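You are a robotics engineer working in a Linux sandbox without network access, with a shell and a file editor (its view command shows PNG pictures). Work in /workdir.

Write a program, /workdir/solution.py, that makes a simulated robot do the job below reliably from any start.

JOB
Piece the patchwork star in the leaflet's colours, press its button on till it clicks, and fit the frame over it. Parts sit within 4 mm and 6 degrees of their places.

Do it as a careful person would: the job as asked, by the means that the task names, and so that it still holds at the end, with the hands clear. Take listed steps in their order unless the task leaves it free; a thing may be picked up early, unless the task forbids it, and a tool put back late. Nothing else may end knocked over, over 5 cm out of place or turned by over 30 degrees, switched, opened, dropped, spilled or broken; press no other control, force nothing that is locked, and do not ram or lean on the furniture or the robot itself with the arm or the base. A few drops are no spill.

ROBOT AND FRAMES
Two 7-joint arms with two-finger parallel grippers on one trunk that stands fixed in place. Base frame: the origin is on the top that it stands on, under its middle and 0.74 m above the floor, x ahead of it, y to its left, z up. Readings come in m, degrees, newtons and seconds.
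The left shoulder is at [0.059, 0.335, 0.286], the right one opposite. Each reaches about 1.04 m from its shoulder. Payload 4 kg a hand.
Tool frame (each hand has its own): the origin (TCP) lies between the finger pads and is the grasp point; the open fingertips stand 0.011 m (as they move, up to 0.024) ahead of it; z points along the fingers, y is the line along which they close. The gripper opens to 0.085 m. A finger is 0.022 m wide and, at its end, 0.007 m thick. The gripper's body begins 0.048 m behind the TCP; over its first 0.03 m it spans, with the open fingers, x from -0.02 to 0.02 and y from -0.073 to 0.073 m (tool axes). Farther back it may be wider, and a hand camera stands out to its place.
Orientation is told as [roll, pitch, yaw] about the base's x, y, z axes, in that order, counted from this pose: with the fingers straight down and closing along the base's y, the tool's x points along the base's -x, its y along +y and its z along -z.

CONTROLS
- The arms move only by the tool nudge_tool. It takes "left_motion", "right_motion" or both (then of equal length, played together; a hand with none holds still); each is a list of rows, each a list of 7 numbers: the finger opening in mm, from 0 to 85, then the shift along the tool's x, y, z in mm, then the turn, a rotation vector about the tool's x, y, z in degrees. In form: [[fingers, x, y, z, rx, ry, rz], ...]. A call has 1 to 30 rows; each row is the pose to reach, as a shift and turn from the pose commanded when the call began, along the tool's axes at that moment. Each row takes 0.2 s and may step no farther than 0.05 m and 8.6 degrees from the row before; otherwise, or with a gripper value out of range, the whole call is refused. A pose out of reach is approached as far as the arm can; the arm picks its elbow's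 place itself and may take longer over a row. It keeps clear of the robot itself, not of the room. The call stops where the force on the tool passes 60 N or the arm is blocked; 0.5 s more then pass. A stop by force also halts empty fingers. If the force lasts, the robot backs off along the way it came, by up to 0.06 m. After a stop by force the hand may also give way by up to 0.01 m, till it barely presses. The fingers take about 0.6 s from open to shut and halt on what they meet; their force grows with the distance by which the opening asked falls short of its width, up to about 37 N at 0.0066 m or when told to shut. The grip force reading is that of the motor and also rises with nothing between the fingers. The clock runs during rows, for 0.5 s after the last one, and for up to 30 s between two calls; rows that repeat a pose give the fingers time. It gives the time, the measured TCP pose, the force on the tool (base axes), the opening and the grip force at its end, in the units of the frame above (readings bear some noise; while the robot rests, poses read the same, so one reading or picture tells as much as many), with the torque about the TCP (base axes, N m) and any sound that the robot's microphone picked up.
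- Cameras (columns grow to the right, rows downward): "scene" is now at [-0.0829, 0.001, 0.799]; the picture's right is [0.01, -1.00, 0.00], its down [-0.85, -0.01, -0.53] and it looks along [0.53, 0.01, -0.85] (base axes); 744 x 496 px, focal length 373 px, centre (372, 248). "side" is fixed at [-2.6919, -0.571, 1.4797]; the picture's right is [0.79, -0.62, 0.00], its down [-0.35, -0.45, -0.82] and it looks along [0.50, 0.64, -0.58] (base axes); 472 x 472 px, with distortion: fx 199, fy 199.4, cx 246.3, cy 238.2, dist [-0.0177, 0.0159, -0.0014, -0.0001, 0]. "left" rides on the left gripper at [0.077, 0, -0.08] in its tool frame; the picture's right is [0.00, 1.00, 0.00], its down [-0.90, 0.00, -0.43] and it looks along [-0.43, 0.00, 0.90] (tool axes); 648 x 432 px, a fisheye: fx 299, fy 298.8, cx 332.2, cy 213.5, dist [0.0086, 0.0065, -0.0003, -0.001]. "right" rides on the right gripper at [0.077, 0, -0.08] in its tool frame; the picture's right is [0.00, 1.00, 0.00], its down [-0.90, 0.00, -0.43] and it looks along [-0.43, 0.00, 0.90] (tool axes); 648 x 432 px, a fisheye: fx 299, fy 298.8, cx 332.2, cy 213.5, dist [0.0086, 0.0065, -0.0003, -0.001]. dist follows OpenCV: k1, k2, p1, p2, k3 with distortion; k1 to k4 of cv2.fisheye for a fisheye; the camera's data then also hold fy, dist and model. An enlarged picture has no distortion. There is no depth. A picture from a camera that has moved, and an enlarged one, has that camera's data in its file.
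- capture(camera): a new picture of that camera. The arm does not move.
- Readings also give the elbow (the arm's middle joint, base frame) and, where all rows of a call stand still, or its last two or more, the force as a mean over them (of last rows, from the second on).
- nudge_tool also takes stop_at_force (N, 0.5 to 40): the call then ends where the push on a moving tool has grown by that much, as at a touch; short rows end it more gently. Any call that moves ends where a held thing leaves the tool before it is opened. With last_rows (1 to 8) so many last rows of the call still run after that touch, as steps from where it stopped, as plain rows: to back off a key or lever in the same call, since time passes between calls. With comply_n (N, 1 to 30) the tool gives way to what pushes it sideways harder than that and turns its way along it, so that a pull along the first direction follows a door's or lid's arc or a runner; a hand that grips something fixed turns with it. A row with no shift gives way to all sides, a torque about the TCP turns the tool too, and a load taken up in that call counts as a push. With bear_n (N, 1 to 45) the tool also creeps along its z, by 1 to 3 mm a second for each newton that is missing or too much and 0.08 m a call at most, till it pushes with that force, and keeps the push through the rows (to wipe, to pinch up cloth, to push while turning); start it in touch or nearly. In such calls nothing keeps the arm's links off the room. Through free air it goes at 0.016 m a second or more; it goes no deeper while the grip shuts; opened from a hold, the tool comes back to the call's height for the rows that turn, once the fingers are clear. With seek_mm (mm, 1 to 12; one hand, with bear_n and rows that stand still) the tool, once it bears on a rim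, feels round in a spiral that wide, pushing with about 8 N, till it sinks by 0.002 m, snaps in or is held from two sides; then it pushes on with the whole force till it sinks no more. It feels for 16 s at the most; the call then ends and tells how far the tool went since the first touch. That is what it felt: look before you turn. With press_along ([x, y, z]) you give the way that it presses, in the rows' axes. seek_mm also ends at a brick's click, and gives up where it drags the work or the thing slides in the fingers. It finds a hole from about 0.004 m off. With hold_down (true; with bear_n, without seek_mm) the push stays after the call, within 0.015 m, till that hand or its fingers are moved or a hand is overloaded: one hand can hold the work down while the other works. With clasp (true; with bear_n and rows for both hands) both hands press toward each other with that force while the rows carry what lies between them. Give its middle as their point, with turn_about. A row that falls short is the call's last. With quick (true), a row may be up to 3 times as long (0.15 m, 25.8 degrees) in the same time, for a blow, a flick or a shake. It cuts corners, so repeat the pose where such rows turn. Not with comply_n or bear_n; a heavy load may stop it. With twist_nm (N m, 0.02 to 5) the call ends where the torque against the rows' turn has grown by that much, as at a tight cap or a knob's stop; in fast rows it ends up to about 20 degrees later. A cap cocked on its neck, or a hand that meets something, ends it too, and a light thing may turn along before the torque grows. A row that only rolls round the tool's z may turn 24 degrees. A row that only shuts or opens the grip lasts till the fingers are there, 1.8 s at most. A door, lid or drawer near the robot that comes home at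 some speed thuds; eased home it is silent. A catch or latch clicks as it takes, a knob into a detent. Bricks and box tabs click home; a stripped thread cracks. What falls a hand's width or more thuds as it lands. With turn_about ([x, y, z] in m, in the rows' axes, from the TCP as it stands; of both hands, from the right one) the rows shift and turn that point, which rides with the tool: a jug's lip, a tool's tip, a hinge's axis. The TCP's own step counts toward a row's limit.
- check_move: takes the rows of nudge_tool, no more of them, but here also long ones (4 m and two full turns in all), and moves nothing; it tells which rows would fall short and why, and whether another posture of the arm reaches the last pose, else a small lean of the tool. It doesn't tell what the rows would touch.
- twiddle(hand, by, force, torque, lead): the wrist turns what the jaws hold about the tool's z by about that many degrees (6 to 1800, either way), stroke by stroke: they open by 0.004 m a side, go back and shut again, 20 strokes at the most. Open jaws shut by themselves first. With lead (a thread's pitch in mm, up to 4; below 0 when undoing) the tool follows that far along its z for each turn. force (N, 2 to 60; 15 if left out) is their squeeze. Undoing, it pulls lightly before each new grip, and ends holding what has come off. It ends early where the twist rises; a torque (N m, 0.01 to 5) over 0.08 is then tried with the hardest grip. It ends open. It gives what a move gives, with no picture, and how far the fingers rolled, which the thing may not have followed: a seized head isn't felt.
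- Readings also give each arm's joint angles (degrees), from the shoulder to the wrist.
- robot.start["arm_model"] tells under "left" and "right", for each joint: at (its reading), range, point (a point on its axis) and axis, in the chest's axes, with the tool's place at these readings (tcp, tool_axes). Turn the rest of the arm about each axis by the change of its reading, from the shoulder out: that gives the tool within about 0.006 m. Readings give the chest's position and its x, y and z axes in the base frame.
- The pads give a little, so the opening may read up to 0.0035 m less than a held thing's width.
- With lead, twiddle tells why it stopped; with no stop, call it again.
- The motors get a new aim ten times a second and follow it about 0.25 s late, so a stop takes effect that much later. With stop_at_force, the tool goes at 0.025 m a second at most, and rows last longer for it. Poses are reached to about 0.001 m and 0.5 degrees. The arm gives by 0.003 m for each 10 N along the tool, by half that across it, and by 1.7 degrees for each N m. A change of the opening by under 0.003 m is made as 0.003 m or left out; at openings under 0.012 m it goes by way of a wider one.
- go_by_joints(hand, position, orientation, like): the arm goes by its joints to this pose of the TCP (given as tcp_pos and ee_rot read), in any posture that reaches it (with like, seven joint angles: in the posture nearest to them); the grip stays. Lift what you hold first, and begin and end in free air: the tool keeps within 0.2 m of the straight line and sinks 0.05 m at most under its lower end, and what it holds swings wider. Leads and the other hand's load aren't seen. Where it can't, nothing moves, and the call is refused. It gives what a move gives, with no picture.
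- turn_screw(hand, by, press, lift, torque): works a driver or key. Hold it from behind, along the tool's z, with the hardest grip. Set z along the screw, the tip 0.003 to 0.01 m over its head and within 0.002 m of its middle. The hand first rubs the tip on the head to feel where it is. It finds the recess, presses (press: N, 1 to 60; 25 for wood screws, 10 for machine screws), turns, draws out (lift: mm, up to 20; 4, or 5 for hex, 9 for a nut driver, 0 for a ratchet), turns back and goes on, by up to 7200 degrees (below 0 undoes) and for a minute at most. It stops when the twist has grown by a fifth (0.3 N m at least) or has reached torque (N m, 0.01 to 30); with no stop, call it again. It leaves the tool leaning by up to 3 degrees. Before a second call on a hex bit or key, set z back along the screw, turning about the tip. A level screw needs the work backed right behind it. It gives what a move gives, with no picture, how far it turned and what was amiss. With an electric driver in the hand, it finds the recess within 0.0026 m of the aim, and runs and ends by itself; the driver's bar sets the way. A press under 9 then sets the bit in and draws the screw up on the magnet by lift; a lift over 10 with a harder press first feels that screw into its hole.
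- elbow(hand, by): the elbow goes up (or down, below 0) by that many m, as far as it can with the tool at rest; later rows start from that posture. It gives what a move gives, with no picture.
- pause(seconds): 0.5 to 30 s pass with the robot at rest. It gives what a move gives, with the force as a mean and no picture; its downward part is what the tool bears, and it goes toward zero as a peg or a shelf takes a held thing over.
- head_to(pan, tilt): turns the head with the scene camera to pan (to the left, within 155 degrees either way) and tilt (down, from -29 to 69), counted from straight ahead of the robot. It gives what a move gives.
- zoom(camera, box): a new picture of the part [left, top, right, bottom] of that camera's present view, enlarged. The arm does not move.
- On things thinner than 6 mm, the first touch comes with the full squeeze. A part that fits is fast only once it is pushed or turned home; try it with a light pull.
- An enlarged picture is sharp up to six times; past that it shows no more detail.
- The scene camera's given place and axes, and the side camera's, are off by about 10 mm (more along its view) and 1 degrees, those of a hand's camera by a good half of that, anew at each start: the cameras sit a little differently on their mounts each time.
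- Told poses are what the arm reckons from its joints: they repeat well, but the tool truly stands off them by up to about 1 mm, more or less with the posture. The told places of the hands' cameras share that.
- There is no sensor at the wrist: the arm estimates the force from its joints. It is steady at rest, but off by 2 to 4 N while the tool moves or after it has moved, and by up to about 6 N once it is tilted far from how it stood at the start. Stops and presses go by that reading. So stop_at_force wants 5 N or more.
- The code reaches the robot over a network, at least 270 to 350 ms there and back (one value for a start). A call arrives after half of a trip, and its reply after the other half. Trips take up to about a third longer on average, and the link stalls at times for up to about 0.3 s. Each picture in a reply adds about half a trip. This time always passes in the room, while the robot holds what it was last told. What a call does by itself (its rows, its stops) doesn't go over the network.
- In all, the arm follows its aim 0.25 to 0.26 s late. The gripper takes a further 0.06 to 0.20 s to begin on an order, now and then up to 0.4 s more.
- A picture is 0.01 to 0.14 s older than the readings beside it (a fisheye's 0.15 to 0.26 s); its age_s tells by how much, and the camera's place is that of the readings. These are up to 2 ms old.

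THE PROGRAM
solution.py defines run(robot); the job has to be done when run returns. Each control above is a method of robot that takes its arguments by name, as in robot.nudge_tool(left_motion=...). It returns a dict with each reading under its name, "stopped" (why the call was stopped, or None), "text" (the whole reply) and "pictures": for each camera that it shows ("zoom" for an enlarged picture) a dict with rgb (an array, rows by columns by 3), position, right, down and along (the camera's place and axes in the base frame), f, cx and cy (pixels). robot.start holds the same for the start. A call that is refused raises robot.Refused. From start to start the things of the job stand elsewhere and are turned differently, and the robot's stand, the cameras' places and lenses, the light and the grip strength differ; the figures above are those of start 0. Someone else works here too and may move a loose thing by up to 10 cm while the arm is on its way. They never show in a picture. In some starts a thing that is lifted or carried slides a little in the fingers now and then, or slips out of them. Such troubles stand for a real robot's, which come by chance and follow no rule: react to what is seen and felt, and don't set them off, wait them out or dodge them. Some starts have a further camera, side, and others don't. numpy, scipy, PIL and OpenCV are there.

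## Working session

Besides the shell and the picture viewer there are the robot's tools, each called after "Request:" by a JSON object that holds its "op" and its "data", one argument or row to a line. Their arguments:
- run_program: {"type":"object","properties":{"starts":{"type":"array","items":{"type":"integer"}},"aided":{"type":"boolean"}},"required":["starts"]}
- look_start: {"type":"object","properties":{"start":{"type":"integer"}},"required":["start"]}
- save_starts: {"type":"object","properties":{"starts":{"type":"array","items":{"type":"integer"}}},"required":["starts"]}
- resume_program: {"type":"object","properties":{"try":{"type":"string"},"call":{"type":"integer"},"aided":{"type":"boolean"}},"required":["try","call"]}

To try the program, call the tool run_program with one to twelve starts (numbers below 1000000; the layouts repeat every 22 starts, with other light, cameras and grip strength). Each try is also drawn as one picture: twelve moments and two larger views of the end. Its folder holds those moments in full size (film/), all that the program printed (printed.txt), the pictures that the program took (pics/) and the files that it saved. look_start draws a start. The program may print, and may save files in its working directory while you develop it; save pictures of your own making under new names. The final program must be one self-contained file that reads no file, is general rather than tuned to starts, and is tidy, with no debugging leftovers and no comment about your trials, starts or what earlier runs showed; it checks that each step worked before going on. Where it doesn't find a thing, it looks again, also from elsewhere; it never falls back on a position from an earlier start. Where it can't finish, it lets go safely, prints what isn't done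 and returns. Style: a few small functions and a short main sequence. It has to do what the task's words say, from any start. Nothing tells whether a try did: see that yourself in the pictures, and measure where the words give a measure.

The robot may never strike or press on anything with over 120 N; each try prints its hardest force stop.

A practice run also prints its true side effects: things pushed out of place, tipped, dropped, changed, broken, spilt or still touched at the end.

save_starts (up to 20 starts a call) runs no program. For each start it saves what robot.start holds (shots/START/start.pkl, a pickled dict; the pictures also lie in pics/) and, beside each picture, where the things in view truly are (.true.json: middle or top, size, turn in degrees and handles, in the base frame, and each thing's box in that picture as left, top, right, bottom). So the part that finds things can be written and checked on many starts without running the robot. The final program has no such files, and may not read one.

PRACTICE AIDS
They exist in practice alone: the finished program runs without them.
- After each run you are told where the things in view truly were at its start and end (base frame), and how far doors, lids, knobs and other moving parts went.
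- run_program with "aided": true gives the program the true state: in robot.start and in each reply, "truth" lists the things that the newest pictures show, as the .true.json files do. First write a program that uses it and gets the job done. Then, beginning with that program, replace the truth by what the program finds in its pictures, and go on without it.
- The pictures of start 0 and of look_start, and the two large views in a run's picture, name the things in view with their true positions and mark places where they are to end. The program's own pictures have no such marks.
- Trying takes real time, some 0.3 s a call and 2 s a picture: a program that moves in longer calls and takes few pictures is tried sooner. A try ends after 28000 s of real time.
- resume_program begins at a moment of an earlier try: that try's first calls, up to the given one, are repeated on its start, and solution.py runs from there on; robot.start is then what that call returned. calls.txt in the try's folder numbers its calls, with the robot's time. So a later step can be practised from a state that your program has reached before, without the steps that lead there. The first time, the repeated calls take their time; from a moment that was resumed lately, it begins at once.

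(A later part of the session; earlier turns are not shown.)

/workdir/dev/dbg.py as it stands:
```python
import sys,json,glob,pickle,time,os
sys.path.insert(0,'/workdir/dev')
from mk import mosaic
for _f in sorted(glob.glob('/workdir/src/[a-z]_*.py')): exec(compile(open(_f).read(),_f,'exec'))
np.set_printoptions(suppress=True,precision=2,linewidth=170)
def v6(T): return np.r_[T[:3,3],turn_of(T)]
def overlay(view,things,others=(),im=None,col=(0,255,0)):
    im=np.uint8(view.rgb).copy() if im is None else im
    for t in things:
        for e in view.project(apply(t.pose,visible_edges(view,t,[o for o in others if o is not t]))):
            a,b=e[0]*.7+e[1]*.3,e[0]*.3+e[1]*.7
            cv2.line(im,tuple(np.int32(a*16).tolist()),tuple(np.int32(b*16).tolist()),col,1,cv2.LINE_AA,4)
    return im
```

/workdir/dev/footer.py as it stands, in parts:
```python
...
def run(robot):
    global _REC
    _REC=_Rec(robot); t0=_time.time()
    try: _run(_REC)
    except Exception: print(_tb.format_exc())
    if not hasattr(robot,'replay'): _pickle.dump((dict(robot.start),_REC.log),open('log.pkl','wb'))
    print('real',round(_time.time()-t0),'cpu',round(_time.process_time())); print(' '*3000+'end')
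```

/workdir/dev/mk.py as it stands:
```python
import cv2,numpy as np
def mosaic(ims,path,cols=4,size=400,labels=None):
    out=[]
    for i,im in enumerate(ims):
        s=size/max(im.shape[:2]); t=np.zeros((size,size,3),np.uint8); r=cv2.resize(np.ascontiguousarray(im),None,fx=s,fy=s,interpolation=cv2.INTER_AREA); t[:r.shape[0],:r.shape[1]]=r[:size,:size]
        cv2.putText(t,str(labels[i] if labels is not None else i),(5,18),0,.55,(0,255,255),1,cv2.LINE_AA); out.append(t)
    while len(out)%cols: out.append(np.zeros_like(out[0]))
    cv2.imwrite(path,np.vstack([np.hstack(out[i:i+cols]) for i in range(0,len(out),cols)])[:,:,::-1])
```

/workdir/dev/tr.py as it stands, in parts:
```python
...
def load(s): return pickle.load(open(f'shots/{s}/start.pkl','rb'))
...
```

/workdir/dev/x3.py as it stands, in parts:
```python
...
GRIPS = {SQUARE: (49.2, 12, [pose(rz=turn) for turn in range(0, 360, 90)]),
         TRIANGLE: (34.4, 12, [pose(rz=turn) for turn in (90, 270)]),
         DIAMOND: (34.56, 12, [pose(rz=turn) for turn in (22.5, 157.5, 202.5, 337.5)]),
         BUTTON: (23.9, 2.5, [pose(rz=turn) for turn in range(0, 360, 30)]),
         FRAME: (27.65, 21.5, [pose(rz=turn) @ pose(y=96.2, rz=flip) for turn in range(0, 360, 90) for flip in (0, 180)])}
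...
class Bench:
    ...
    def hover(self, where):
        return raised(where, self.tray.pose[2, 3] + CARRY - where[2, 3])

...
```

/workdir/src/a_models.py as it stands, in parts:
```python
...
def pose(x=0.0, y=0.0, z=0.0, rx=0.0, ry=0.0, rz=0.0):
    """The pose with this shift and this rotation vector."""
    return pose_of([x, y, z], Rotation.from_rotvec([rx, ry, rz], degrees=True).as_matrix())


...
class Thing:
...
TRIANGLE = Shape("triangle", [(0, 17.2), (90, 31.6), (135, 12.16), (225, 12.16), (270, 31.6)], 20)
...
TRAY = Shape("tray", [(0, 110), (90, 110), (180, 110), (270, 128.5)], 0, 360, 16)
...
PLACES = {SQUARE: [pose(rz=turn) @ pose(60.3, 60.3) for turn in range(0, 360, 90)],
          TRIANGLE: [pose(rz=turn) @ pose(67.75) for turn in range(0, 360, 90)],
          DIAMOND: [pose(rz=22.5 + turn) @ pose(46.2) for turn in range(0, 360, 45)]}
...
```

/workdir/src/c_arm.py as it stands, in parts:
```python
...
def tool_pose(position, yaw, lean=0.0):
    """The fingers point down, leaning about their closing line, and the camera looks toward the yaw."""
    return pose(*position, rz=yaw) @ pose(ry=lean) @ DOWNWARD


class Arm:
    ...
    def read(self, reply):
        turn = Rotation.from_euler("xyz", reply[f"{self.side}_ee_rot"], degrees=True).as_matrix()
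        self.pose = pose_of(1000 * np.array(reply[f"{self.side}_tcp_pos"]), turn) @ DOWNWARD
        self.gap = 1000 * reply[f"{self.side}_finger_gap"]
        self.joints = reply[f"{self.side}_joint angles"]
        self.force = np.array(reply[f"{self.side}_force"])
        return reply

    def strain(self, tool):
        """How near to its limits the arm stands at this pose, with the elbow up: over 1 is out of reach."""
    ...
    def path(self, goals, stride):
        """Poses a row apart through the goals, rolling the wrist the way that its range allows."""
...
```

```bash
cd /workdir; cat > dev/show.py <<'E'
import sys,re
t=open(sys.argv[1]+'/printed.txt').read().replace('\n      off-aim',' OFF').replace(', ',' ').replace('nudge ','')
a=int(sys.argv[2]) if len(sys.argv)>2 else 0; b=int(sys.argv[3]) if len(sys.argv)>3 else 1e9; n=0
for l in t.split('\n'):
    m=re.match(r'\s*#(\d+)',l)
    if m: n=int(m.group(1))
    if 'q' not in sys.argv[4:]: l=re.sub(r' q \[[^\]]*\]','',l)
    if a<=n<=b: print(l.strip()[:330])
E
python3 dev/show.py runs/009_start0 0 62; tail -22 runs/009_start0/printed.txt | cut -c1-200
```

```text
#1 fit  fingers s=0.84 [403.4 201.3 323.2] yaw 180.0 tilt 179.3 d [11.2 -0.5 -12.2 0.1 -0.6 0.1]
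mount left [-11.92   0.22  11.55] [ 0.61  0.16 -0.03]
#2 fit  fingers s=0.76 [503.5 -335.5 249.1] yaw -179.5 tilt 178.9 d [-3.8 -0.5 -4.7 -0.9 -0.4 -0.6]
mount right [3.26 2.44 4.11] [ 0.42 -1.02  0.13]
#3 t4.1 r n7 g85 [439.8 -456.8 357.2] [0.1 -0.1 35.3] F [-0.4 0.9 -0.2] gap 85.2 OFF [6.6 14.6 -12.8] [0.1 -0.0 -4.7]
#4 t8.7 l n19 g85 [442.4 107.6 267.9] [0.1 10.3 135.1] F [0.0 -1.6 0.7] gap 85.2 OFF [0.2 -0.2 0.1] [-0.3 -0.1 0.1]
#5 t9.8 elbow l n1 g0 [442.4 107.7 267.9] [0.1 10.3 135.0] F [0.0 -1.6 0.7] gap 85.2
#6 t11.0 l n2 g85 [442.4 107.7 267.9] [0.1 10.3 135.0] F [-0.1 -1.6 0.7] gap 85.2 OFF [0.2 -0.1 0.1] [-0.3 -0.1 -0.0]
#8 fit  fingers s=0.84 [441.9 108.2 268.2] yaw -45.0 tilt 169.8 d [0.0 -0.0 -0.0 -0.1 -0.0 -0.0]
mount [-11.96   0.38  11.55] [ 0.64  0.08 -0.01]
#9 fit wooden tray s=0.54 [491.3 75.5 22.0] yaw -135.0 tilt 0.0 d [2.3 -1.6 2.0 0.0 0.0 -0.0]
#9 fit wooden tray s=0.52 [480.1 88.8 16.7] yaw -45.0 tilt 0.0 d [-9.6 -10.0 -3.3 0.0 0.0 -0.0]
#9 fit wooden tray s=0.77 [478.2 88.6 21.5] yaw 45.0 tilt 0.0 d [-2.3 1.5 1.5 0.0 0.0 -0.0]
#9 fit wooden tray s=0.73 [478.2 88.5 21.5] yaw 135.0 tilt 0.0 d [10.8 -7.0 1.5 0.0 0.0 -0.0]
#10 t14.8 l n2 g85 [433.8 132.7 269.4] [0.1 10.3 135.0] F [1.9 -4.7 1.1] gap 85.2 OFF [-0.7 0.3 0.0] [-0.3 -0.1 0.0]
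#12 fit  fingers s=0.84 [433.7 133.0 269.5] yaw -45.0 tilt 169.8 d [0.0 -0.0 -0.0 -0.0 -0.0 -0.0]
mount [-11.98   0.41  11.53] [ 0.66  0.08 -0.01]
#13 fit wooden tray s=0.53 [491.0 76.2 21.6] yaw -135.0 tilt 0.0 d [2.6 -2.0 0.0 0.0 0.0 0.0]
#13 fit wooden tray s=0.53 [480.8 88.5 15.9] yaw -45.1 tilt 0.0 d [-8.7 -10.3 -5.6 0.0 0.0 -0.1]
#13 fit wooden tray s=0.74 [478.5 88.7 21.5] yaw 44.9 tilt 0.0 d [-2.6 1.2 -0.0 0.0 0.0 -0.1]
#13 fit wooden tray s=0.70 [478.5 88.6 21.4] yaw 134.9 tilt 0.0 d [10.4 -6.6 -0.1 0.0 0.0 -0.1]
#14 t19.3 l n5 g85 [506.8 145.5 241.3] [0.2 -19.8 134.9] F [-1.4 -1.8 1.7] gap 85.2 OFF [-0.0 0.3 -0.2] [-0.3 -0.0 0.0]
STAR ['red' 'blue' 'orange' 'green' 'red' 'blue' 'orange' 'green']
#16 t22.1 l n7 g85 [668.5 309.4 317.6] [0.0 10.1 134.8] F [-1.2 -2.3 -0.1] gap 85.2 OFF [0.2 0.4 0.2] [-0.1 -0.1 -0.1]
#18 t27.1 l n8 g85 [462.9 104.6 317.3] [-0.1 10.1 134.8] F [1.7 -1.5 -0.1] gap 85.2 OFF [-0.1 0.4 -0.1] [-0.0 -0.1 -0.1]
#20 t32.2 l n8 g85 [257.5 -100.7 317.0] [-0.1 10.0 134.8] F [0.7 -0.6 0.9] gap 85.2 OFF [-0.2 -0.0 -0.4] [0.1 -0.1 -0.1]
cand red diamond 1.0 [-241   -4] True
cand red diamond 1.0 [-313 -134] True
cand red diamond 1.0 [-241   -4] False
cand blue diamond 1.0 [-169 -132] True
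cand pink triangle 1.0 [ 180 -156] True
cand pink triangle 1.0 [ 247 -155] True
cand pink triangle 1.0 [ 315 -155] True
cand pink triangle 1.0 [ 383 -155] True
cand orange diamond 1.0 [-170   -5] True
cand blue diamond 1.0 [-169 -134] False
cand orange diamond 1.0 [-385 -134] True
cand orange diamond 1.0 [-170   -5] False
cand green diamond 1.0 [-241 -134] True
cand cream square 0.98 [-236   97] True
cand cream square 0.98 [-155   98] True
cand cream square 0.98 [-317   97] True
cand cream square 0.97 [-155   98] False
cand green diamond 0.97 [-313   -5] True
cand cream square 0.97 [-396   98] True
cand pink triangle 0.96 [ 179 -156] False
cand blue diamond 0.96 [-386   -6] True
cand brass button 0.88 [  18 -174] True
cand brown frame 0.8 [292  22] True
cand brass button 0.71 [315 -72] True
cand brass button 0.66 [-18 237] True
cand orange diamond 0.64 [314 -73] True
cand orange diamond 0.63 [-49 198] True
cand cream square 0.63 [ 28 206] True
cand brass button 0.63 [-11 205] True
cand brass button 0.63 [-57 215] True
cand orange diamond 0.61 [-551   -1] True
cand brass button 0.61 [ -5 269] True
cand brass button 0.6 [ 249 -157] False
cand brass button 0.59 [-168   17] False
cand orange diamond 0.59 [-351 -223] True
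cand brass button 0.59 [-172  -28] False
cand brass button 0.59 [-387 -155] False
cand green diamond 0.59 [-98 156] True
cand brass button 0.58 [-171   19] False
cand orange diamond 0.58 [219 -72] True
cand brass button 0.58 [-381   98] False
cand brass button 0.58 [-168  -29] False
cand orange diamond 0.58 [  82 -217] True
cand green diamond 0.58 [-62 156] True
cand brass button 0.58 [-99  99] False
cand brass button 0.58 [-386 -112] False
cand orange diamond 0.58 [-277 -225] True
cand green diamond 0.58 [-35 157] True
cand green diamond 0.57 [ -2 156] True
cand green diamond 0.57 [100 159] True
cand orange diamond 0.57 [  1 198] True
cand orange diamond 0.57 [193 -59] True
cand orange diamond 0.56 [ -80 -223] True
cand orange diamond 0.56 [190  51] True
cand orange diamond 0.55 [-378 -216] True
cand orange diamond 0.55 [ 136 -215] True
cand orange diamond 0.55 [  56 -218] True
cand brass button 0.55 [99 99] False
cand brass button 0.55 [ 181 -157] False
cand orange diamond 0.55 [ 109 -215] True
cand green diamond 0.55 [ 24 156] True
cand green diamond 0.55 [-125  156] True
cand orange diamond 0.55 [  14 -225] True
cand orange diamond 0.55 [-177 -225] True
cand green diamond 0.54 [-237 -121] False
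cand orange diamond 0.54 [-325 -222] True
cand brass button 0.53 [ 387 -157] False
cand orange diamond 0.53 [286 -73] True
cand orange diamond 0.53 [254 -73] True
cand orange diamond 0.53 [-141 -216] True
cand orange diamond 0.53 [ -22 -224] True
cand brass button 0.53 [ 319 -157] False
cand green diamond 0.53 [ 51 159] True
cand pink triangle 0.53 [ 397 -144] False
cand green diamond 0.53 [-204  155] True
cand brass button 0.52 [-35 210] True
cand brass button 0.52 [-101 -122] False
cand orange diamond 0.52 [190  78] True
cand pink triangle 0.52 [ 397 -166] False
cand orange diamond 0.52 [-204 -224] True
cand brass button 0.52 [-100 -122] False
cand orange diamond 0.52 [ 352 -216] True
cand orange diamond 0.52 [-112 -217] True
cand brass button 0.52 [ 100 -121] False
cand orange diamond 0.52 [-404 -217] True
cand brass button 0.51 [-556  -23] True
cand orange diamond 0.51 [  79 -113] False
cand brass button 0.51 [158 146] True
cand brass button 0.51 [ 100 -122] False
cand brass button 0.5 [297 -73] True
cand orange diamond 0.5 [ -78 -115] False
cand pink triangle 0.5 [ 262 -145] False
cand pink triangle 0.5 [ 330 -144] False
cand pink triangle 0.5 [ 262 -166] False
cand pink triangle 0.5 [ 330 -166] False
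cand orange diamond 0.5 [-250 -224] True
cand orange diamond 0.49 [ 379 -215] True
cand orange diamond 0.49 [  52 -107] False
cand pink triangle 0.49 [ 193 -145] False
cand pink triangle 0.48 [ 195 -167] False
cand orange diamond 0.48 [169 157] True
cand pink triangle 0.48 [ 195 -146] False
cand green diamond 0.47 [-170  155] True
cand brass button 0.47 [-103   99] False
cand brass button 0.47 [-254  145] True
cand brass button 0.46 [190 106] True
cand green diamond 0.46 [-229  164] True
cand brass button 0.45 [103  99] False
cand pink triangle 0.44 [ 193 -167] False
cand brass button 0.44 [  44 -120] False
cand brass button 0.44 [254 119] True
cand brown frame 0.43 [ 0 -3] False
cand pink triangle 0.41 [ 175 -138] False
cand brass button 0.41 [-547  -64] True
cand green diamond 0.41 [-220  215] True
cand brass button 0.4 [-159   -5] False
cand cream square 0.4 [ 64 197] True
plan cream square left lean 0 [1.64 0.83 0.45]
#22 t37.5 l n8 g65 [298.8 47.9 93.9] [0.0 0.1 134.8] F [-0.3 -3.5 2.4] gap 65.3 OFF [-0.2 -0.1 -0.7] [-0.1 -0.1 -0.2]
#23 fit cream square s=0.66 [298.0 49.0 9.5] yaw 44.9 tilt 0.0 d [0.0 1.4 0.0 0.0 0.0 -0.1]
#24 t39.1 l n1 g65 [297.6 49.0 58.3] [-0.1 0.1 134.9] F [-0.1 -2.7 2.2] gap 65.3 OFF [-0.4 0.0 -0.3] [-0.0 -0.1 -0.0]
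#25 t41.1 l n6 g65 [298.2 49.1 42.5] [-0.1 0.2 134.8] F [1.3 -1.9 0.3] gap 65.3 OFF [0.2 0.1 -0.1] [-0.1 -0.2 -0.1]
#26 t43.2 l n2 g41 [298.4 49.1 42.8] [0.0 0.2 134.8] F [1.3 -1.8 0.4] gap 49.2 OFF [0.4 0.1 0.2] [-0.1 -0.1 -0.1]
#27 fit cream square s=0.62 [298.1 49.1 9.5] yaw 45.1 tilt 0.0 d [0.1 0.1 0.0 0.0 0.0 0.2]
held-nominal [-0.5 -0.2 -0.4 0.1 0.1 0.3]
#28 t46.3 l n9 g41 [478.6 3.5 95.0] [-0.1 0.2 134.9] F [-1.6 -1.3 0.6] gap 49.2 OFF [0.1 -0.4 -0.0] [-0.0 -0.1 0.2]
#29 fit cream square s=0.74 [478.0 4.1 60.9] yaw 45.3 tilt 1.4 d [0.3 0.7 -0.8 1.3 0.4 0.2]
#30 fit wooden tray s=0.65 [478.0 88.3 21.1] yaw 45.1 tilt 0.0 d [-0.6 0.1 -0.5 0.0 0.0 0.1]
#31 t48.7 l n2 g41 [478.1 3.5 84.7] [-0.1 0.2 134.9] F [-0.8 -1.8 -0.9] gap 49.2 OFF [-0.1 -0.1 0.1] [-0.0 -0.1 0.1]
#32 t51.7 l n11 g41 [478.3 3.9 57.4] [-0.1 0.2 134.9] F [0.4 -2.4 -0.2] gap 49.2 OFF [0.1 0.3 -0.2] [-0.0 -0.1 0.1]
err [-0.2 -0.3 0.2 0.0 0.1 -0.1]
#34 t53.6 l n2 g57 [478.4 3.9 57.6] [-0.1 0.2 134.9] F [0.3 -2.4 0.1] gap 58.1 OFF [0.2 0.3 0.0] [-0.0 -0.1 0.1]
#35 t54.8 l n2 g69 [478.4 3.4 94.6] [-0.1 0.3 134.8] F [1.4 -4.3 -2.1] gap 69.1 OFF [0.2 -0.2 0.0] [-0.1 -0.1 -0.0]
#36 fit cream square s=0.71 [477.6 4.4 20.1] yaw 44.9 tilt 0.3 d [0.5 1.3 -1.0 -0.3 -0.0 -0.2]
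plan cream square left lean 0 [1.62 0.79 0.55]
#37 t57.6 l n7 g65 [242.0 -8.8 94.3] [-0.1 0.2 134.9] F [2.6 -1.8 -0.4] gap 65.3 OFF [0.0 0.2 0.1] [-0.1 -0.2 -0.1]
#38 fit cream square s=0.62 [240.9 -7.8 9.5] yaw 45.1 tilt 0.0 d [0.1 1.6 0.0 0.0 0.0 0.1]
#39 t59.1 l n1 g65 [240.6 -7.7 58.7] [-0.1 0.1 134.8] F [0.7 -1.8 -1.0] gap 65.3 OFF [-0.3 0.1 0.1] [-0.0 -0.1 -0.3]
#40 t61.1 l n6 g65 [241.1 -7.6 42.4] [-0.1 0.2 134.8] F [1.5 -1.4 -0.9] gap 65.3 OFF [0.2 0.2 -0.2] [-0.1 -0.2 -0.3]
#41 t63.2 l n2 g41 [241.2 -7.5 42.6] [0.0 0.2 134.9] F [1.6 -1.3 -0.5] gap 49.2 OFF [0.3 0.3 -0.0] [-0.1 -0.1 -0.2]
#42 fit cream square s=0.65 [241.0 -8.0 9.5] yaw 45.1 tilt 0.0 d [-0.1 -0.2 0.0 0.0 0.0 0.0]
held-nominal [-0.5 -0.6 0.0 0.1 0.1 0.3]
#43 t66.3 l n9 g41 [393.1 89.3 94.3] [-0.1 0.2 134.9] F [0.4 -0.9 1.3] gap 49.2 OFF [0.5 0.3 0.2] [-0.0 -0.1 0.1]
#44 fit cream square s=0.72 [392.4 89.6 60.2] yaw 45.2 tilt 1.3 d [0.3 0.8 -0.8 1.3 0.3 0.0]
#45 fit wooden tray s=0.75 [478.1 88.3 21.2] yaw 45.1 tilt 0.0 d [0.0 -0.1 0.2 0.0 0.0 0.0]
#46 t68.7 l n2 g41 [392.1 88.9 84.6] [-0.1 0.2 134.8] F [0.4 -0.2 0.9] gap 49.2 OFF [-0.6 -0.0 0.3] [-0.0 -0.1 -0.0]
#47 t71.7 l n11 g41 [392.7 88.8 57.6] [-0.1 0.2 134.8] F [-0.2 -3.3 1.2] gap 49.2 OFF [0.0 -0.1 0.3] [-0.0 -0.1 -0.0]
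err [0.1 0.1 -0.3 0.0 0.1 0.0]
#49 t73.6 l n2 g57 [392.8 88.8 57.8] [-0.1 0.2 134.9] F [-0.2 -3.4 1.4] gap 58.1 OFF [0.1 -0.1 0.5] [-0.0 -0.1 0.1]
#50 t74.8 l n2 g69 [392.3 89.1 94.8] [-0.1 0.3 134.9] F [1.4 -2.2 -0.6] gap 69.1 OFF [-0.4 0.2 0.5] [-0.1 -0.1 0.1]
#51 fit cream square s=0.83 [393.1 89.6 20.4] yaw 44.7 tilt 0.8 d [1.3 0.9 -0.9 0.8 0.1 -0.4]
plan cream square left lean 0 [1.63 0.71 0.47]
#52 t77.5 l n7 g65 [184.6 -65.7 94.0] [-0.1 0.1 134.8] F [2.9 -2.1 0.7] gap 65.3 OFF [-0.4 0.3 -0.4] [-0.0 -0.1 -0.2]
#53 fit cream square s=0.64 [184.4 -64.3 9.5] yaw 45.1 tilt 0.0 d [0.8 1.6 0.0 0.0 0.0 0.1]
#54 t79.0 l n1 g65 [184.5 -64.5 59.0] [0.0 0.1 134.8] F [-0.2 -1.5 2.7] gap 65.3 OFF [0.1 -0.2 0.4] [-0.1 -0.1 -0.3]
#55 t81.0 l n6 g65 [184.8 -63.6 42.2] [0.0 0.2 134.9] F [0.1 -2.1 2.5] gap 65.3 OFF [0.4 0.7 -0.4] [-0.1 -0.1 -0.2]
#56 t83.1 l n2 g41 [184.8 -63.7 42.2] [0.0 0.2 134.9] F [-0.1 -1.9 2.6] gap 49.2 OFF [0.4 0.6 -0.4] [-0.1 -0.1 -0.2]
#57 fit cream square s=0.56 [184.6 -64.1 9.5] yaw 44.8 tilt 0.0 d [0.3 -0.0 0.0 0.0 0.0 -0.3]
held-nominal [-0.5 -0.5 0.3 0.1 0.1 -0.1]
#58 t87.2 l n14 g41 [477.4 173.6 94.1] [-0.1 0.2 -134.7] F [0.3 -2.1 1.6] gap 49.2 OFF [0.2 0.1 0.1] [0.1 -0.0 0.1]
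#59 fit cream square s=0.71 [477.0 174.2 60.5] yaw 134.8 tilt 1.8 d [0.5 0.7 -0.6 1.9 -0.1 -0.4]
#60 fit wooden tray s=0.63 [477.9 88.8 20.5] yaw 44.8 tilt 0.0 d [0.2 0.6 -0.7 0.0 0.0 -0.3]
#61 t89.6 l n2 g41 [477.3 174.2 83.6] [0.0 0.2 -134.8] F [1.2 -2.3 2.4] gap 49.2 OFF [-0.1 0.2 0.3] [0.0 -0.1 0.3]
#62 t92.6 l n11 g41 [477.4 174.2 56.3] [0.0 0.2 -134.8] F [1.4 -2.3 1.7] gap 49.2 OFF [0.0 0.2 0.0] [0.0 -0.1 0.3]
err [0.1 -0.1 -0.0 -0.1 0.1 -0.3]
err [0.2, -0.5, 1.2, -0.1, 0.3, 0.4]
  #124 t181.4 nudge l n2 g42 [426.2, 132.8, 59.9] [-0.1, 16.4, -135.9] F [0.5, 0.0, 3.3] gap 42.7 q [58, 37, 26, 115, 1, 28, -82]
      off-aim [0.1, 0.6, -1.0] [0.1, -0.3, -0.4]
  #125 t182.6 nudge l n2 g54 [426.1, 132.5, 95.5] [-0.1, 16.4, -136.0] F [1.8, -2.6, -0.7] gap 54.7 q [60, 32, 28, 114, 2, 33, -82]
      off-aim [-0.0, 0.3, -0.2] [0.1, -0.3, -0.5]
  #126 fit pink triangle s=0.73 [430.4, 136.6, 19.7] yaw 133.9 tilt 2.1 d [-0.2, -0.4, -1.5, -0.8, 2.0, -1.0]
Traceback (most recent call last):
  File "solution.py", line 633, in run
    try: _run(_REC)
         ~~~~^^^^^^
  File "solution.py", line 600, in run
    while places: put(b, colour, places)
                  ~~~^^^^^^^^^^^^^^^^^^^
  File "solution.py", line 550, in put
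    arm, grip, i, place = plan(b, part, places); width, height, _ = GRIPS[part.shape]; places.pop(i)
                          ~~~~^^^^^^^^^^^^^^^^^
  File "solution.py", line 543, in plan
    o = min(options, key=lambda o: o[0]); print('plan', part, o[1].side, 'lean', o[5], np.round([o[0], o[6], o[7]], 2))
ValueError: min() iterable argument is empty

real 306 cpu 16
                                                                                                                                                                                                        
```

```bash
cd /workdir; python3 dev/show.py runs/009_start0 66 123 | grep -v "n1 g\|n6 g"; ls runs/009_start0 runs/009_start0/pics | head -20
```

```text
#66 fit cream square s=0.74 [477.4 175.6 22.1] yaw 134.9 tilt 0.5 d [1.5 -0.5 1.6 -0.5 -0.1 0.0]
plan cream square left lean 0 [1.62 0.6  0.51]
#67 t99.4 l n12 g65 [127.4 -121.0 93.1] [0.0 0.3 134.8] F [0.8 -0.6 -0.7] gap 65.3 OFF [-0.6 0.5 -0.5] [-0.2 -0.2 -0.2]
#68 fit cream square s=0.72 [127.8 -120.8 9.5] yaw 45.1 tilt 0.0 d [0.4 0.6 0.0 0.0 0.0 0.1]
#71 t105.0 l n2 g41 [128.5 -120.3 42.5] [-0.1 0.0 135.0] F [1.0 -2.8 1.3] gap 49.2 OFF [0.7 0.5 -0.1] [0.1 -0.1 -0.1]
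#72 fit cream square s=0.64 [128.0 -120.4 9.5] yaw 45.1 tilt 0.0 d [0.5 0.1 0.0 0.0 0.0 0.0]
held-nominal [-0.5 -0.3 0.1 -0.0 0.1 0.2]
#73 t109.5 l n17 g41 [563.0 89.2 93.0] [-0.3 -0.3 -135.3] F [0.8 -2.7 1.0] gap 41.5 stopped in row 17 (left hand): the held thing left the tool; the commanded pose is now the measured one OFF [0.0 0.0 0.0] [-0.0 0.0 0.0]
#74 fit cream square s=0.30 [563.7 86.7 63.4] yaw 130.8 tilt 2.6 d [-2.5 1.8 3.4 -0.4 2.8 -4.0]
#75 fit wooden tray s=0.69 [477.4 89.0 20.4] yaw 45.1 tilt 0.0 d [-0.2 0.4 -0.1 0.0 0.0 0.3]
#76 t111.8 l n2 g41 [561.6 88.8 83.4] [-0.2 -0.2 -134.8] F [2.5 -2.8 1.9] gap 41.3 OFF [-0.6 -0.5 -0.0] [-0.0 0.2 0.2]
#77 t114.9 l n11 g41 [562.3 89.1 62.3] [-0.3 -0.2 -134.8] F [0.8 -0.7 4.2] gap 41.5 stopped in row 11 (left hand): the force on the tool changed by as much as was asked; the commanded pose now lies on the row's line as far along as the tool got OFF [0.0 0.0 0.0] [-0.0 -0.0 -0.0]
err [-0.0 0.2 -5.9 0.2 -0.2 -0.2]
#79 t116.8 l n2 g57 [562.2 89.2 61.9] [-0.2 -0.2 -134.8] F [0.0 -2.1 -1.3] gap 57.6 OFF [-0.1 0.1 -0.4] [-0.1 -0.1 0.0]
#80 t118.0 l n2 g69 [562.5 89.5 93.3] [-0.2 -0.2 -134.8] F [0.9 -3.7 1.0] gap 69.6 OFF [0.3 0.2 -0.1] [-0.0 0.2 0.2]
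#81 fit cream square s=0.53 [565.7 89.9 22.3] yaw 134.9 tilt 0.1 d [-1.7 -2.6 1.9 0.1 -0.1 -0.2]
plan pink triangle left lean 0 [1.79 0.96 0.38]
#82 t121.7 l n12 g50 [717.1 105.1 95.0] [-0.1 -0.1 134.9] F [-0.9 -1.8 -0.2] gap 50.4 OFF [0.1 -0.1 -0.6] [0.1 -0.0 -0.1]
#83 fit pink triangle s=0.61 [715.6 104.7 9.5] yaw 45.1 tilt 0.0 d [-1.4 0.6 0.0 0.0 0.0 0.1]
#86 t127.3 l n2 g26 [715.7 104.2 44.8] [-0.2 0.0 135.0] F [1.1 -5.4 1.0] gap 34.3 OFF [0.1 -0.5 0.1] [0.1 -0.1 -0.1]
#87 fit pink triangle s=0.58 [714.9 104.1 9.5] yaw 44.9 tilt 0.0 d [-0.9 0.1 0.0 0.0 0.0 -0.2]
held-nominal [-0.5 0.1 -0.1 -0.1 0.2 -0.0]
#88 t130.5 l n9 g26 [525.7 137.0 95.1] [-0.1 0.0 135.0] F [0.1 -2.5 -1.9] gap 34.3 OFF [0.1 -0.2 -0.5] [-0.1 0.0 -0.2]
#89 fit pink triangle s=0.74 [524.6 137.8 58.0] yaw 44.9 tilt 0.3 d [0.3 0.6 -1.9 0.1 -0.3 0.1]
#90 fit wooden tray s=0.76 [478.3 88.6 21.1] yaw 44.9 tilt 0.0 d [0.4 -0.9 0.7 0.0 0.0 -0.2]
#91 t132.8 l n2 g26 [526.3 136.8 86.0] [-0.2 0.0 134.9] F [-0.7 -2.0 0.1] gap 34.3 OFF [-0.4 0.1 -0.3] [-0.0 -0.0 -0.1]
#92 t135.6 l n10 g26 [526.8 136.6 58.9] [-0.1 0.0 135.0] F [0.4 -3.1 1.7] gap 34.3 OFF [0.1 -0.1 -0.5] [-0.1 0.0 0.0]
err [0.2 -0.0 0.5 -0.1 0.1 -0.0]
#94 t137.5 l n2 g42 [526.9 136.5 59.1] [-0.2 0.0 135.0] F [0.4 -3.1 1.8] gap 42.7 OFF [0.2 -0.2 -0.3] [-0.0 -0.0 0.0]
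#95 t138.7 l n2 g54 [527.3 136.5 96.3] [-0.2 0.1 135.0] F [2.2 -2.8 0.5] gap 54.7 OFF [0.6 -0.2 -0.0] [-0.1 -0.1 0.0]
#96 fit pink triangle s=0.73 [525.3 136.8 19.4] yaw 45.0 tilt 0.7 d [-0.5 0.9 -1.7 0.1 0.7 0.0]
plan pink triangle left lean 8 [1.92 0.92 0.7 ]
#97 t141.4 l n7 g50 [761.5 155.3 94.9] [0.1 7.9 134.8] F [0.3 -1.2 1.8] gap 50.9 OFF [0.3 -0.2 -1.1] [0.0 0.1 -0.2]
#98 fit pink triangle s=0.55 [763.4 152.9 9.5] yaw 45.1 tilt 0.0 d [-0.3 -0.2 0.0 0.0 0.0 0.1]
#101 t147.1 l n2 g26 [761.6 154.5 44.6] [0.0 7.9 134.8] F [1.5 -4.8 3.4] gap 34.3 OFF [0.4 -0.7 0.1] [0.1 0.1 -0.3]
#102 fit pink triangle s=0.51 [764.2 152.8 9.5] yaw 44.9 tilt 0.0 d [0.5 -0.6 0.0 0.0 0.0 -0.2]
held-nominal [0.3 -0.6 0.1 -0.1 -0.0 0.1]
#103 t151.2 l n14 g26 [528.6 43.7 95.6] [0.0 8.1 44.9] F [0.0 -1.2 -0.1] gap 34.3 OFF [-0.1 0.2 -0.3] [-0.1 0.1 0.1]
#104 fit pink triangle s=0.75 [526.4 42.0 58.7] yaw -45.1 tilt 0.7 d [-0.2 0.9 -1.9 -0.1 -0.7 -0.2]
#105 fit wooden tray s=0.69 [477.9 88.7 20.7] yaw 45.0 tilt 0.0 d [-0.2 0.4 -0.3 0.0 0.0 0.0]
#106 t153.5 l n2 g26 [528.3 43.5 85.3] [0.0 8.1 45.0] F [1.1 -1.7 2.0] gap 34.3 OFF [0.0 -0.2 -0.3] [-0.1 0.1 0.1]
#107 t155.9 l n10 g26 [528.9 43.4 76.5] [0.0 8.1 45.0] F [-0.4 -1.2 1.7] gap 34.3 stopped in row 8 (left hand): the force on the tool changed by as much as was asked; the commanded pose now lies on the row's line as far along as the tool got OFF [0.0 0.0 0.0] [0.0 0.0 -0.0]
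err [2.1 -0.6 -16.7 0.0 0.2 -0.1]
#109 t157.7 l n2 g42 [527.9 43.3 76.4] [0.0 8.1 45.0] F [2.3 -1.9 -0.5] gap 43.2 OFF [-1.0 -0.1 -0.1] [0.0 0.0 -0.0]
#110 t158.9 l n2 g54 [527.8 43.5 94.8] [0.0 7.6 44.6] F [2.6 -2.7 -1.3] gap 54.7 OFF [-0.5 -0.2 -0.8] [0.2 -0.2 -0.3]
#111 fit pink triangle s=0.46 [527.8 40.8 22.7] yaw -44.9 tilt 0.5 d [1.4 1.4 2.0 -0.1 0.5 0.1]
plan pink triangle left lean 16 [2.12 0.93 0.67]
#112 t162.9 l n13 g50 [807.2 204.5 95.5] [-0.1 16.1 134.8] F [-1.1 -2.3 -0.2] gap 51.1 OFF [0.2 -1.2 0.5] [-0.0 -0.1 -0.2]
#113 fit pink triangle s=0.66 [812.4 201.5 9.5] yaw 45.1 tilt 0.0 d [0.8 -0.4 0.0 0.0 0.0 0.1]
#116 t170.0 l n2 g26 [808.4 204.8 44.0] [-0.2 16.2 134.7] F [0.7 -2.7 1.4] gap 34.3 OFF [0.5 -1.2 0.2] [-0.0 -0.3 -0.3]
#117 fit pink triangle s=0.50 [812.0 201.3 9.5] yaw 45.1 tilt 0.0 d [-0.4 0.1 0.0 0.0 0.0 0.1]
held-nominal [0.2 0.6 -0.2 0.1 0.2 0.4]
#118 t174.4 l n15 g26 [425.7 133.0 94.6] [-0.2 16.5 -135.9] F [1.2 -2.5 0.4] gap 34.3 OFF [-0.4 0.7 -0.6] [0.3 -0.3 -0.4]
#119 fit pink triangle s=0.65 [429.4 136.7 57.6] yaw 134.6 tilt 1.4 d [-0.8 1.2 -2.6 1.0 1.2 0.2]
#120 fit wooden tray s=0.56 [477.9 88.6 21.2] yaw 44.9 tilt 0.0 d [-0.1 -0.1 0.5 0.0 0.0 -0.0]
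#121 t176.7 l n2 g26 [426.3 133.0 85.7] [-0.1 16.4 -135.9] F [1.6 -3.1 1.6] gap 34.3 OFF [0.2 0.8 0.0] [0.1 -0.3 -0.4]
#122 t179.5 l n10 g26 [426.2 132.9 59.8] [-0.2 16.4 -135.9] F [0.6 -0.2 3.2] gap 34.3 OFF [0.1 0.7 -1.1] [0.2 -0.2 -0.4]
err [0.2 -0.5 1.2 -0.1 0.3 0.4]
runs/009_start0:
calls.txt
film
film.png
pics
printed.txt
solution.py

runs/009_start0/pics:
000_left.json
000_left.png
000_right.json
000_right.png
000_scene.json
000_scene.png
000_side.json
000_side.png
001_zoom.json
001_zoom.png
002_zoom.json
```

```bash
cd /workdir; find . -name "log.pkl" | xargs ls -la; ls -la runs/006_start0/data.pkl; du -sh runs/009_start0; cat runs/009_start0/pics/089_zoom.json; sed -n 70,76p runs/009_start0/calls.txt | cut -c1-300; cat > dev/pics.py <<'E'
import sys,glob,cv2
sys.path.insert(0,'/workdir/dev')
from mk import mosaic
ns=[int(a) for a in sys.argv[4:]]
mosaic([cv2.imread(glob.glob(f'/workdir/runs/{sys.argv[1]}*/pics/{n:03d}_*.png')[0])[:,:,::-1] for n in ns],'/workdir/tmp/m.png',int(sys.argv[2]),int(sys.argv[3]),ns)
E
python3 dev/pics.py 009 3 500 27 29 33 87 89 96
```

```text
total 84
drwxr-xr-x 10 agent agent  4096 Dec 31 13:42 .
drwxr-xr-x 22 root  root   4096 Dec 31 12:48 ..
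drwxr-xr-x  2 agent agent  4096 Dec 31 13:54 __pycache__
drwxr-xr-x  2 agent agent  4096 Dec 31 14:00 dev
-rwxr-xr-x  1 agent agent   310 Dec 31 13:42 mk.sh
drwxr-xr-x  2 agent agent  4096 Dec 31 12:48 pics
drwxr-xr-x 10 agent agent  4096 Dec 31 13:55 runs
drwxr-xr-x 39 agent agent  4096 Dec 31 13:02 shots
-rw-r--r--  1 agent agent 34423 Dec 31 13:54 solution.py
drwxr-xr-x  2 agent agent  4096 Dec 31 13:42 src
drwxr-xr-x  3 agent agent  4096 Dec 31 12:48 start0
drwxr-xr-x  2 agent agent  4096 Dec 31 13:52 tmp
-rw-r--r-- 1 agent agent 63134364 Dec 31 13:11 runs/006_start0/data.pkl
35M	runs/009_start0
{"position": [0.1825, -0.1745, 0.1225], "right": [-0.7075, -0.7068, -0.0017], "down": [-0.6382, 0.6377, 0.4313], "along": [-0.3038, 0.3062, -0.9023], "f": 563.3, "cx": 323.0, "cy": 181.0, "age_s": 0.209}70 102.9 s nudge_tool
71 105.0 s nudge_tool
72 105.3 s zoom
73 109.5 s nudge_tool
74 109.8 s zoom
75 110.3 s zoom
76 111.8 s nudge_toolTraceback (most recent call last):
  File "/workdir/dev/pics.py", line 5, in <module>
    mosaic([cv2.imread(glob.glob(f'/workdir/runs/{sys.argv[1]}*/pics/{n:03d}_*.png')[0])[:,:,::-1] for n in ns],'/workdir/tmp/m.png',int(sys.argv[2]),int(sys.argv[3]),ns)
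                       ~~~~~~~~~~~~~~~~~~~~~~~~~~~~~~~~~~~~~~~~~~~~~~~~~~~~~~~~~~~~~^^^
IndexError: list index out of range
```

View /workdir/tmp/m.png

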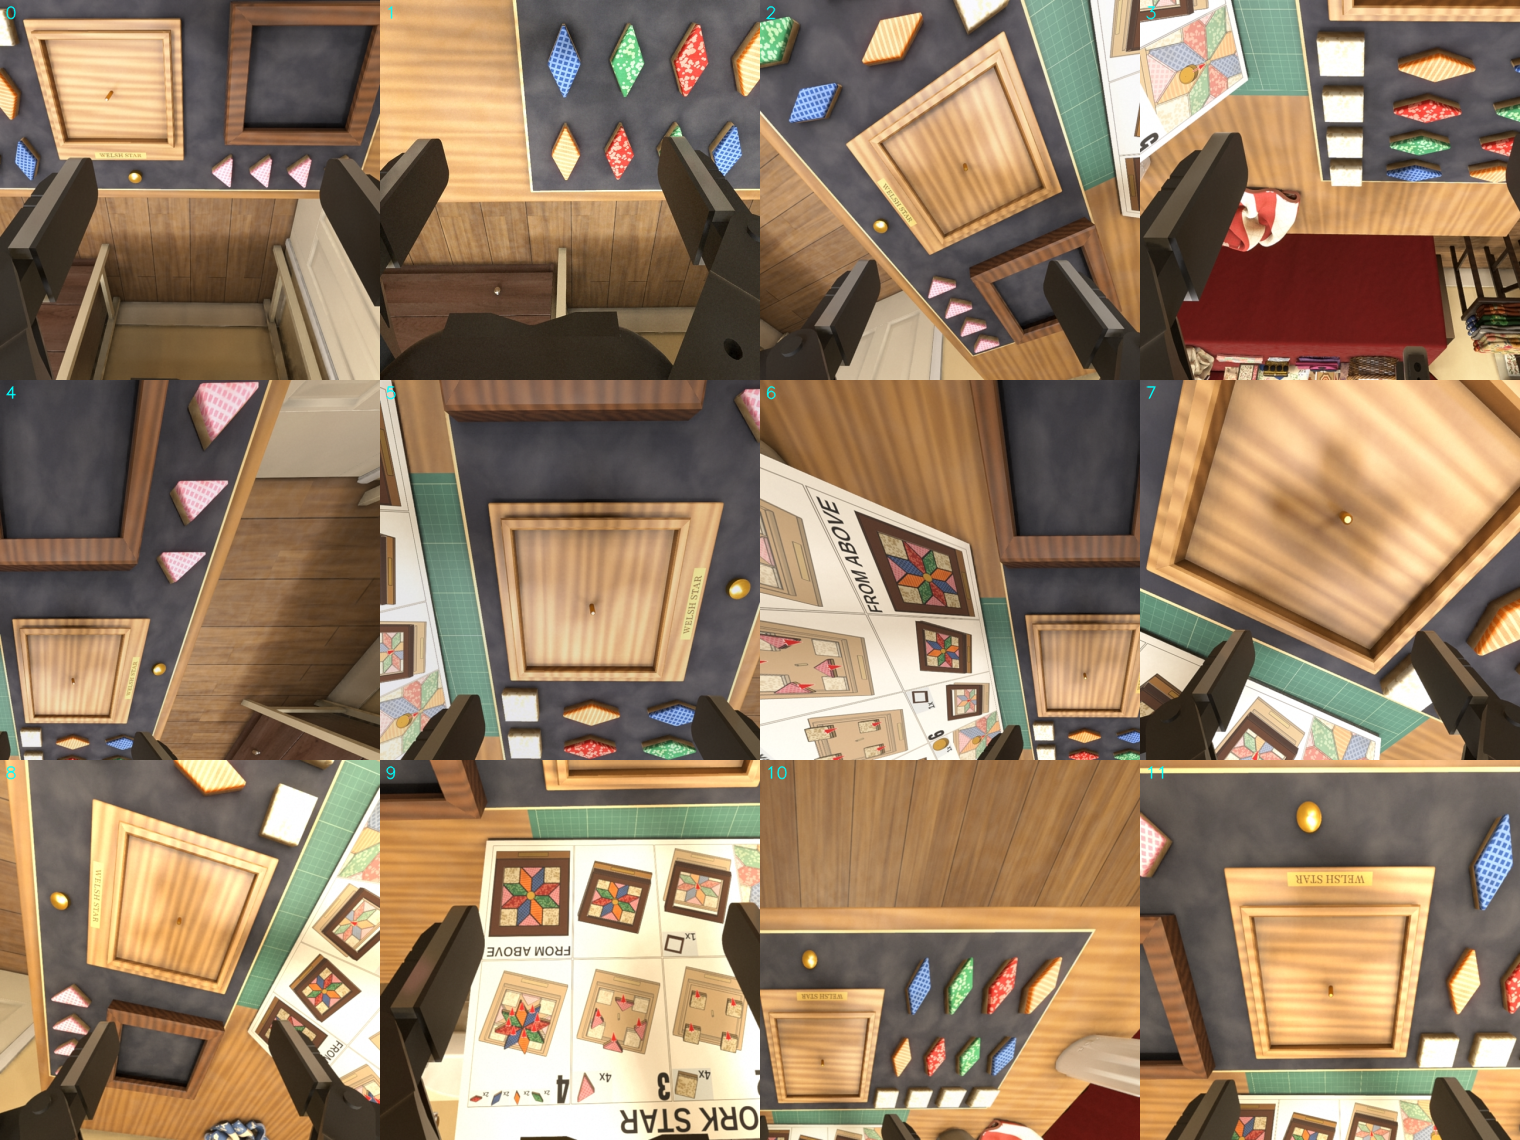

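```bash
cd /workdir; sed -i "s/if not hasattr(robot,'replay'): _pickle/_pickle/" dev/footer.py; cat > dev/pics.py <<'E'
import sys,glob,cv2,json
sys.path.insert(0,'/workdir/dev')
from mk import mosaic
def picture(run,n):
    d=glob.glob(f'/workdir/runs/{run}*')[0]
    calls=[int(l.split()[0]) for l in open(d+'/calls.txt') if l.split()[-1] in('zoom','capture')]
    fs=sorted((f for f in glob.glob(d+'/pics/*.png') if '/000_' not in f),key=lambda f:int(f.split('/')[-1].split('_')[0]))
    assert len(fs)==len(calls),(len(fs),len(calls))
    f=fs[calls.index(n)]; c=json.load(open(f[:-3]+'json')); c['rgb']=cv2.imread(f)[:,:,::-1]; return c
if __name__=='__main__':
    ns=[int(a) for a in sys.argv[4:]]
    mosaic([picture(sys.argv[1],n)['rgb'] for n in ns],'/workdir/tmp/m.png',int(sys.argv[2]),int(sys.argv[3]),ns)
E
python3 dev/pics.py 009 3 500 27 29 33 87 89 96
```

```text
(no output)
```

View /workdir/tmp/m.png

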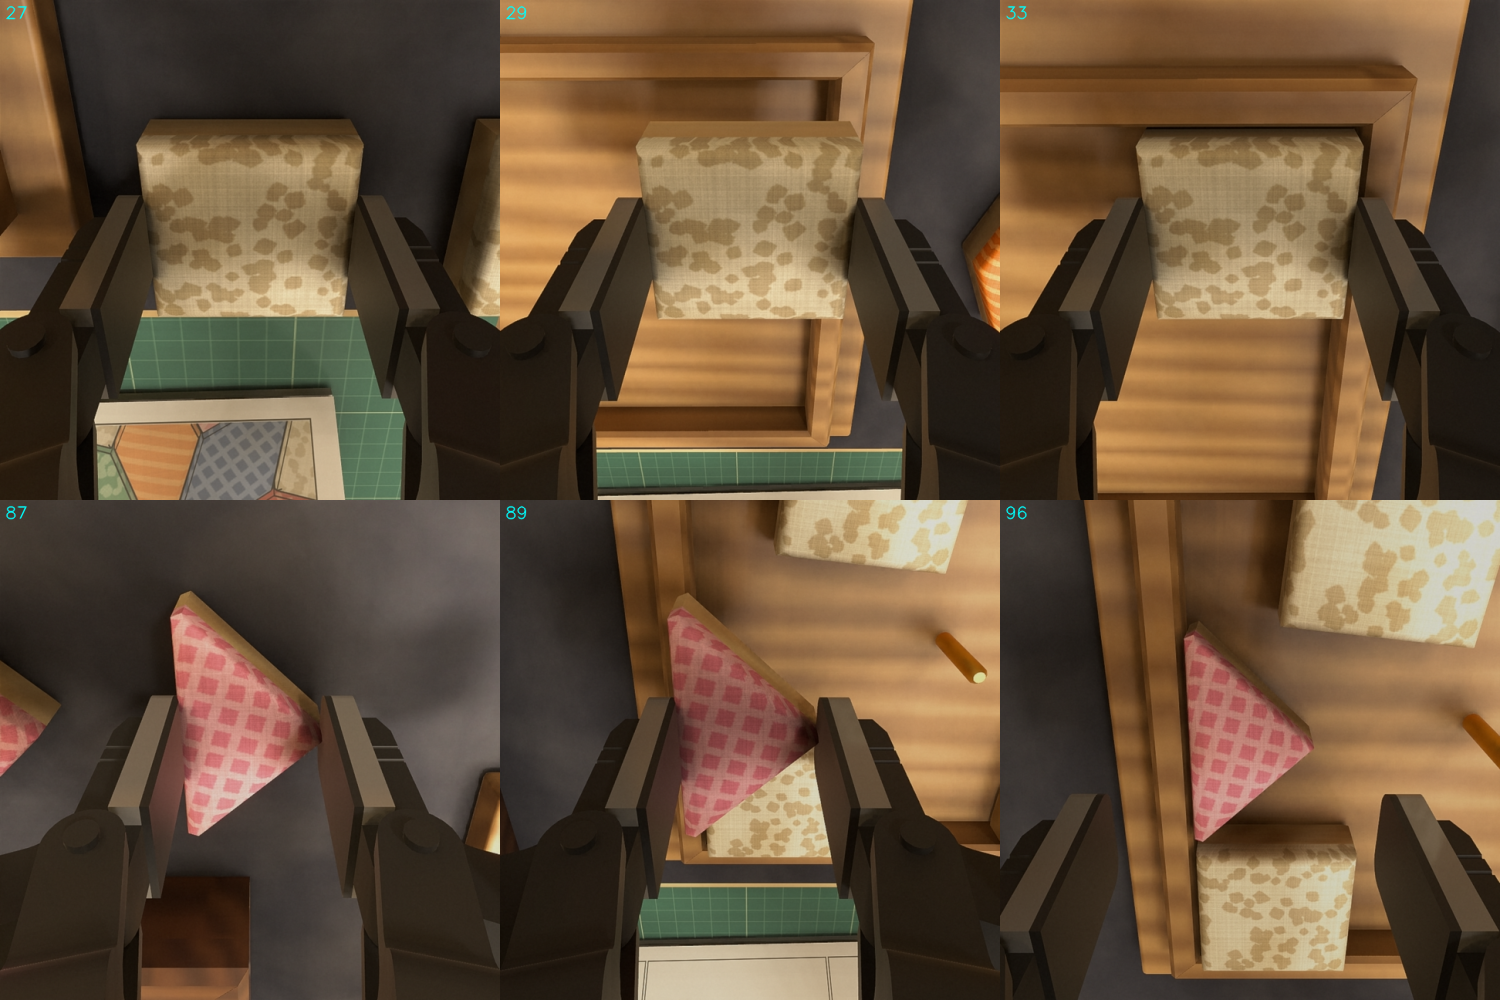

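```bash
cd /workdir; python3 dev/show.py runs/009_start0 0 126 q | grep " n[0-9]* g" | grep -v " n[12] g\| n6 g\|n1[01] g" | sed 's/F \[.*gap//; s/OFF.*//' | cut -c1-150; cd dev; cat > /tmp/t.py <<'E'
from dbg import *
exec(open('x3.py').read())
class R: start=pickle.load(open('../shots/0/start.pkl','rb'))
print(R.start['arm_model']['left'])
b=Bench(R); b.tray=Thing(TRAY,pose(478,89,21,rz=45)); arm=b.arms[0]
part=Thing(TRIANGLE,pose(860,249,9,rz=45))
for line in GRIPS[TRIANGLE][2]:
  for lean in (16,20,24,28,32,36,-24,-30):
    g=line@tool_pose([0,0,12],0,lean)@pose(z=-23)
    print(lean,np.round([arm.strain(part.pose@g),arm.strain(b.hover(part.pose)@g)],2),np.round([arm.strain(b.hover(b.tray.pose@p)@g) for p in PLACES[TRIANGLE]],2))
E
OMP_NUM_THREADS=1 PYTHONPATH=. python3 /tmp/t.py
```

```text
#3 t4.1 r n7 g85 [439.8 -456.8 357.2] [0.1 -0.1 35.3]  85.2 q [-58 57 -117 82 57 117 175] 
#4 t8.7 l n19 g85 [442.4 107.6 267.9] [0.1 10.3 135.1]  85.2 q [15 14 -15 98 1 57 14] 
#14 t19.3 l n5 g85 [506.8 145.5 241.3] [0.2 -19.8 134.9]  85.2 q [21 41 -9 61 11 96 14] 
#16 t22.1 l n7 g85 [668.5 309.4 317.6] [0.0 10.1 134.8]  85.2 q [-7 38 -13 51 1 83 42] 
#18 t27.1 l n8 g85 [462.9 104.6 317.3] [-0.1 10.1 134.8]  85.2 q [12 15 -18 88 2 67 13] 
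#20 t32.2 l n8 g85 [257.5 -100.7 317.0] [-0.1 10.0 134.8]  85.2 q [48 18 -27 85 13 69 -32] 
#22 t37.5 l n8 g65 [298.8 47.9 93.9] [0.0 0.1 134.8]  65.3 q [34 28 -20 117 17 36 -21] 
#28 t46.3 l n9 g41 [478.6 3.5 95.0] [-0.1 0.2 134.9]  49.2 q [25 44 -21 85 18 53 -6] 
#37 t57.6 l n7 g65 [242.0 -8.8 94.3] [-0.1 0.2 134.9]  65.3 q [47 29 -20 115 16 37 -32] 
#43 t66.3 l n9 g41 [393.1 89.3 94.3] [-0.1 0.2 134.9]  49.2 q [20 32 -21 110 18 40 -7] 
#52 t77.5 l n7 g65 [184.6 -65.7 94.0] [-0.1 0.1 134.8]  65.3 q [58 32 -19 109 16 40 -42] 
#58 t87.2 l n14 g41 [477.4 173.6 94.1] [-0.1 0.2 -134.7]  49.2 q [23 33 3 104 -2 42 -63] 
#67 t99.4 l n12 g65 [127.4 -121.0 93.1] [0.0 0.3 134.8]  65.3 q [68 36 -20 101 17 44 -51] 
#73 t109.5 l n17 g41 [563.0 89.2 93.0] [-0.3 -0.3 -135.3]  41.5 q [26 45 2 79 -2 56 -68] stopped in row 17 (left hand): the held thing left the tool; 
#82 t121.7 l n12 g50 [717.1 105.1 95.0] [-0.1 -0.1 134.9]  50.4 q [15 66 -15 33 14 81 21] 
#88 t130.5 l n9 g26 [525.7 137.0 95.1] [-0.1 0.0 135.0]  34.3 q [11 41 -17 91 15 50 10] 
#97 t141.4 l n7 g50 [761.5 155.3 94.9] [0.1 7.9 134.8]  50.9 q [7 65 -18 37 13 71 28] 
#103 t151.2 l n14 g26 [528.6 43.7 95.6] [0.0 8.1 44.9]  34.3 q [6 53 -41 77 27 62 86] 
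#112 t162.9 l n13 g50 [807.2 204.5 95.5] [-0.1 16.1 134.8]  51.1 q [0 66 -21 36 10 65 35] 
#118 t174.4 l n15 g26 [425.7 133.0 94.6] [-0.2 16.5 -135.9]  34.3 q [60 32 28 114 2 33 -82] Traceback (most recent call last):
  File "/tmp/t.py", line 1, in <module>
    from dbg import *
  File "/workdir/dev/dbg.py", line 3, in <module>
    from mk import mosaic
  File "/workdir/dev/mk.py", line 1, in <module>
    import cv2,numpy as np
ModuleNotFoundError: No module named 'cv2'
```

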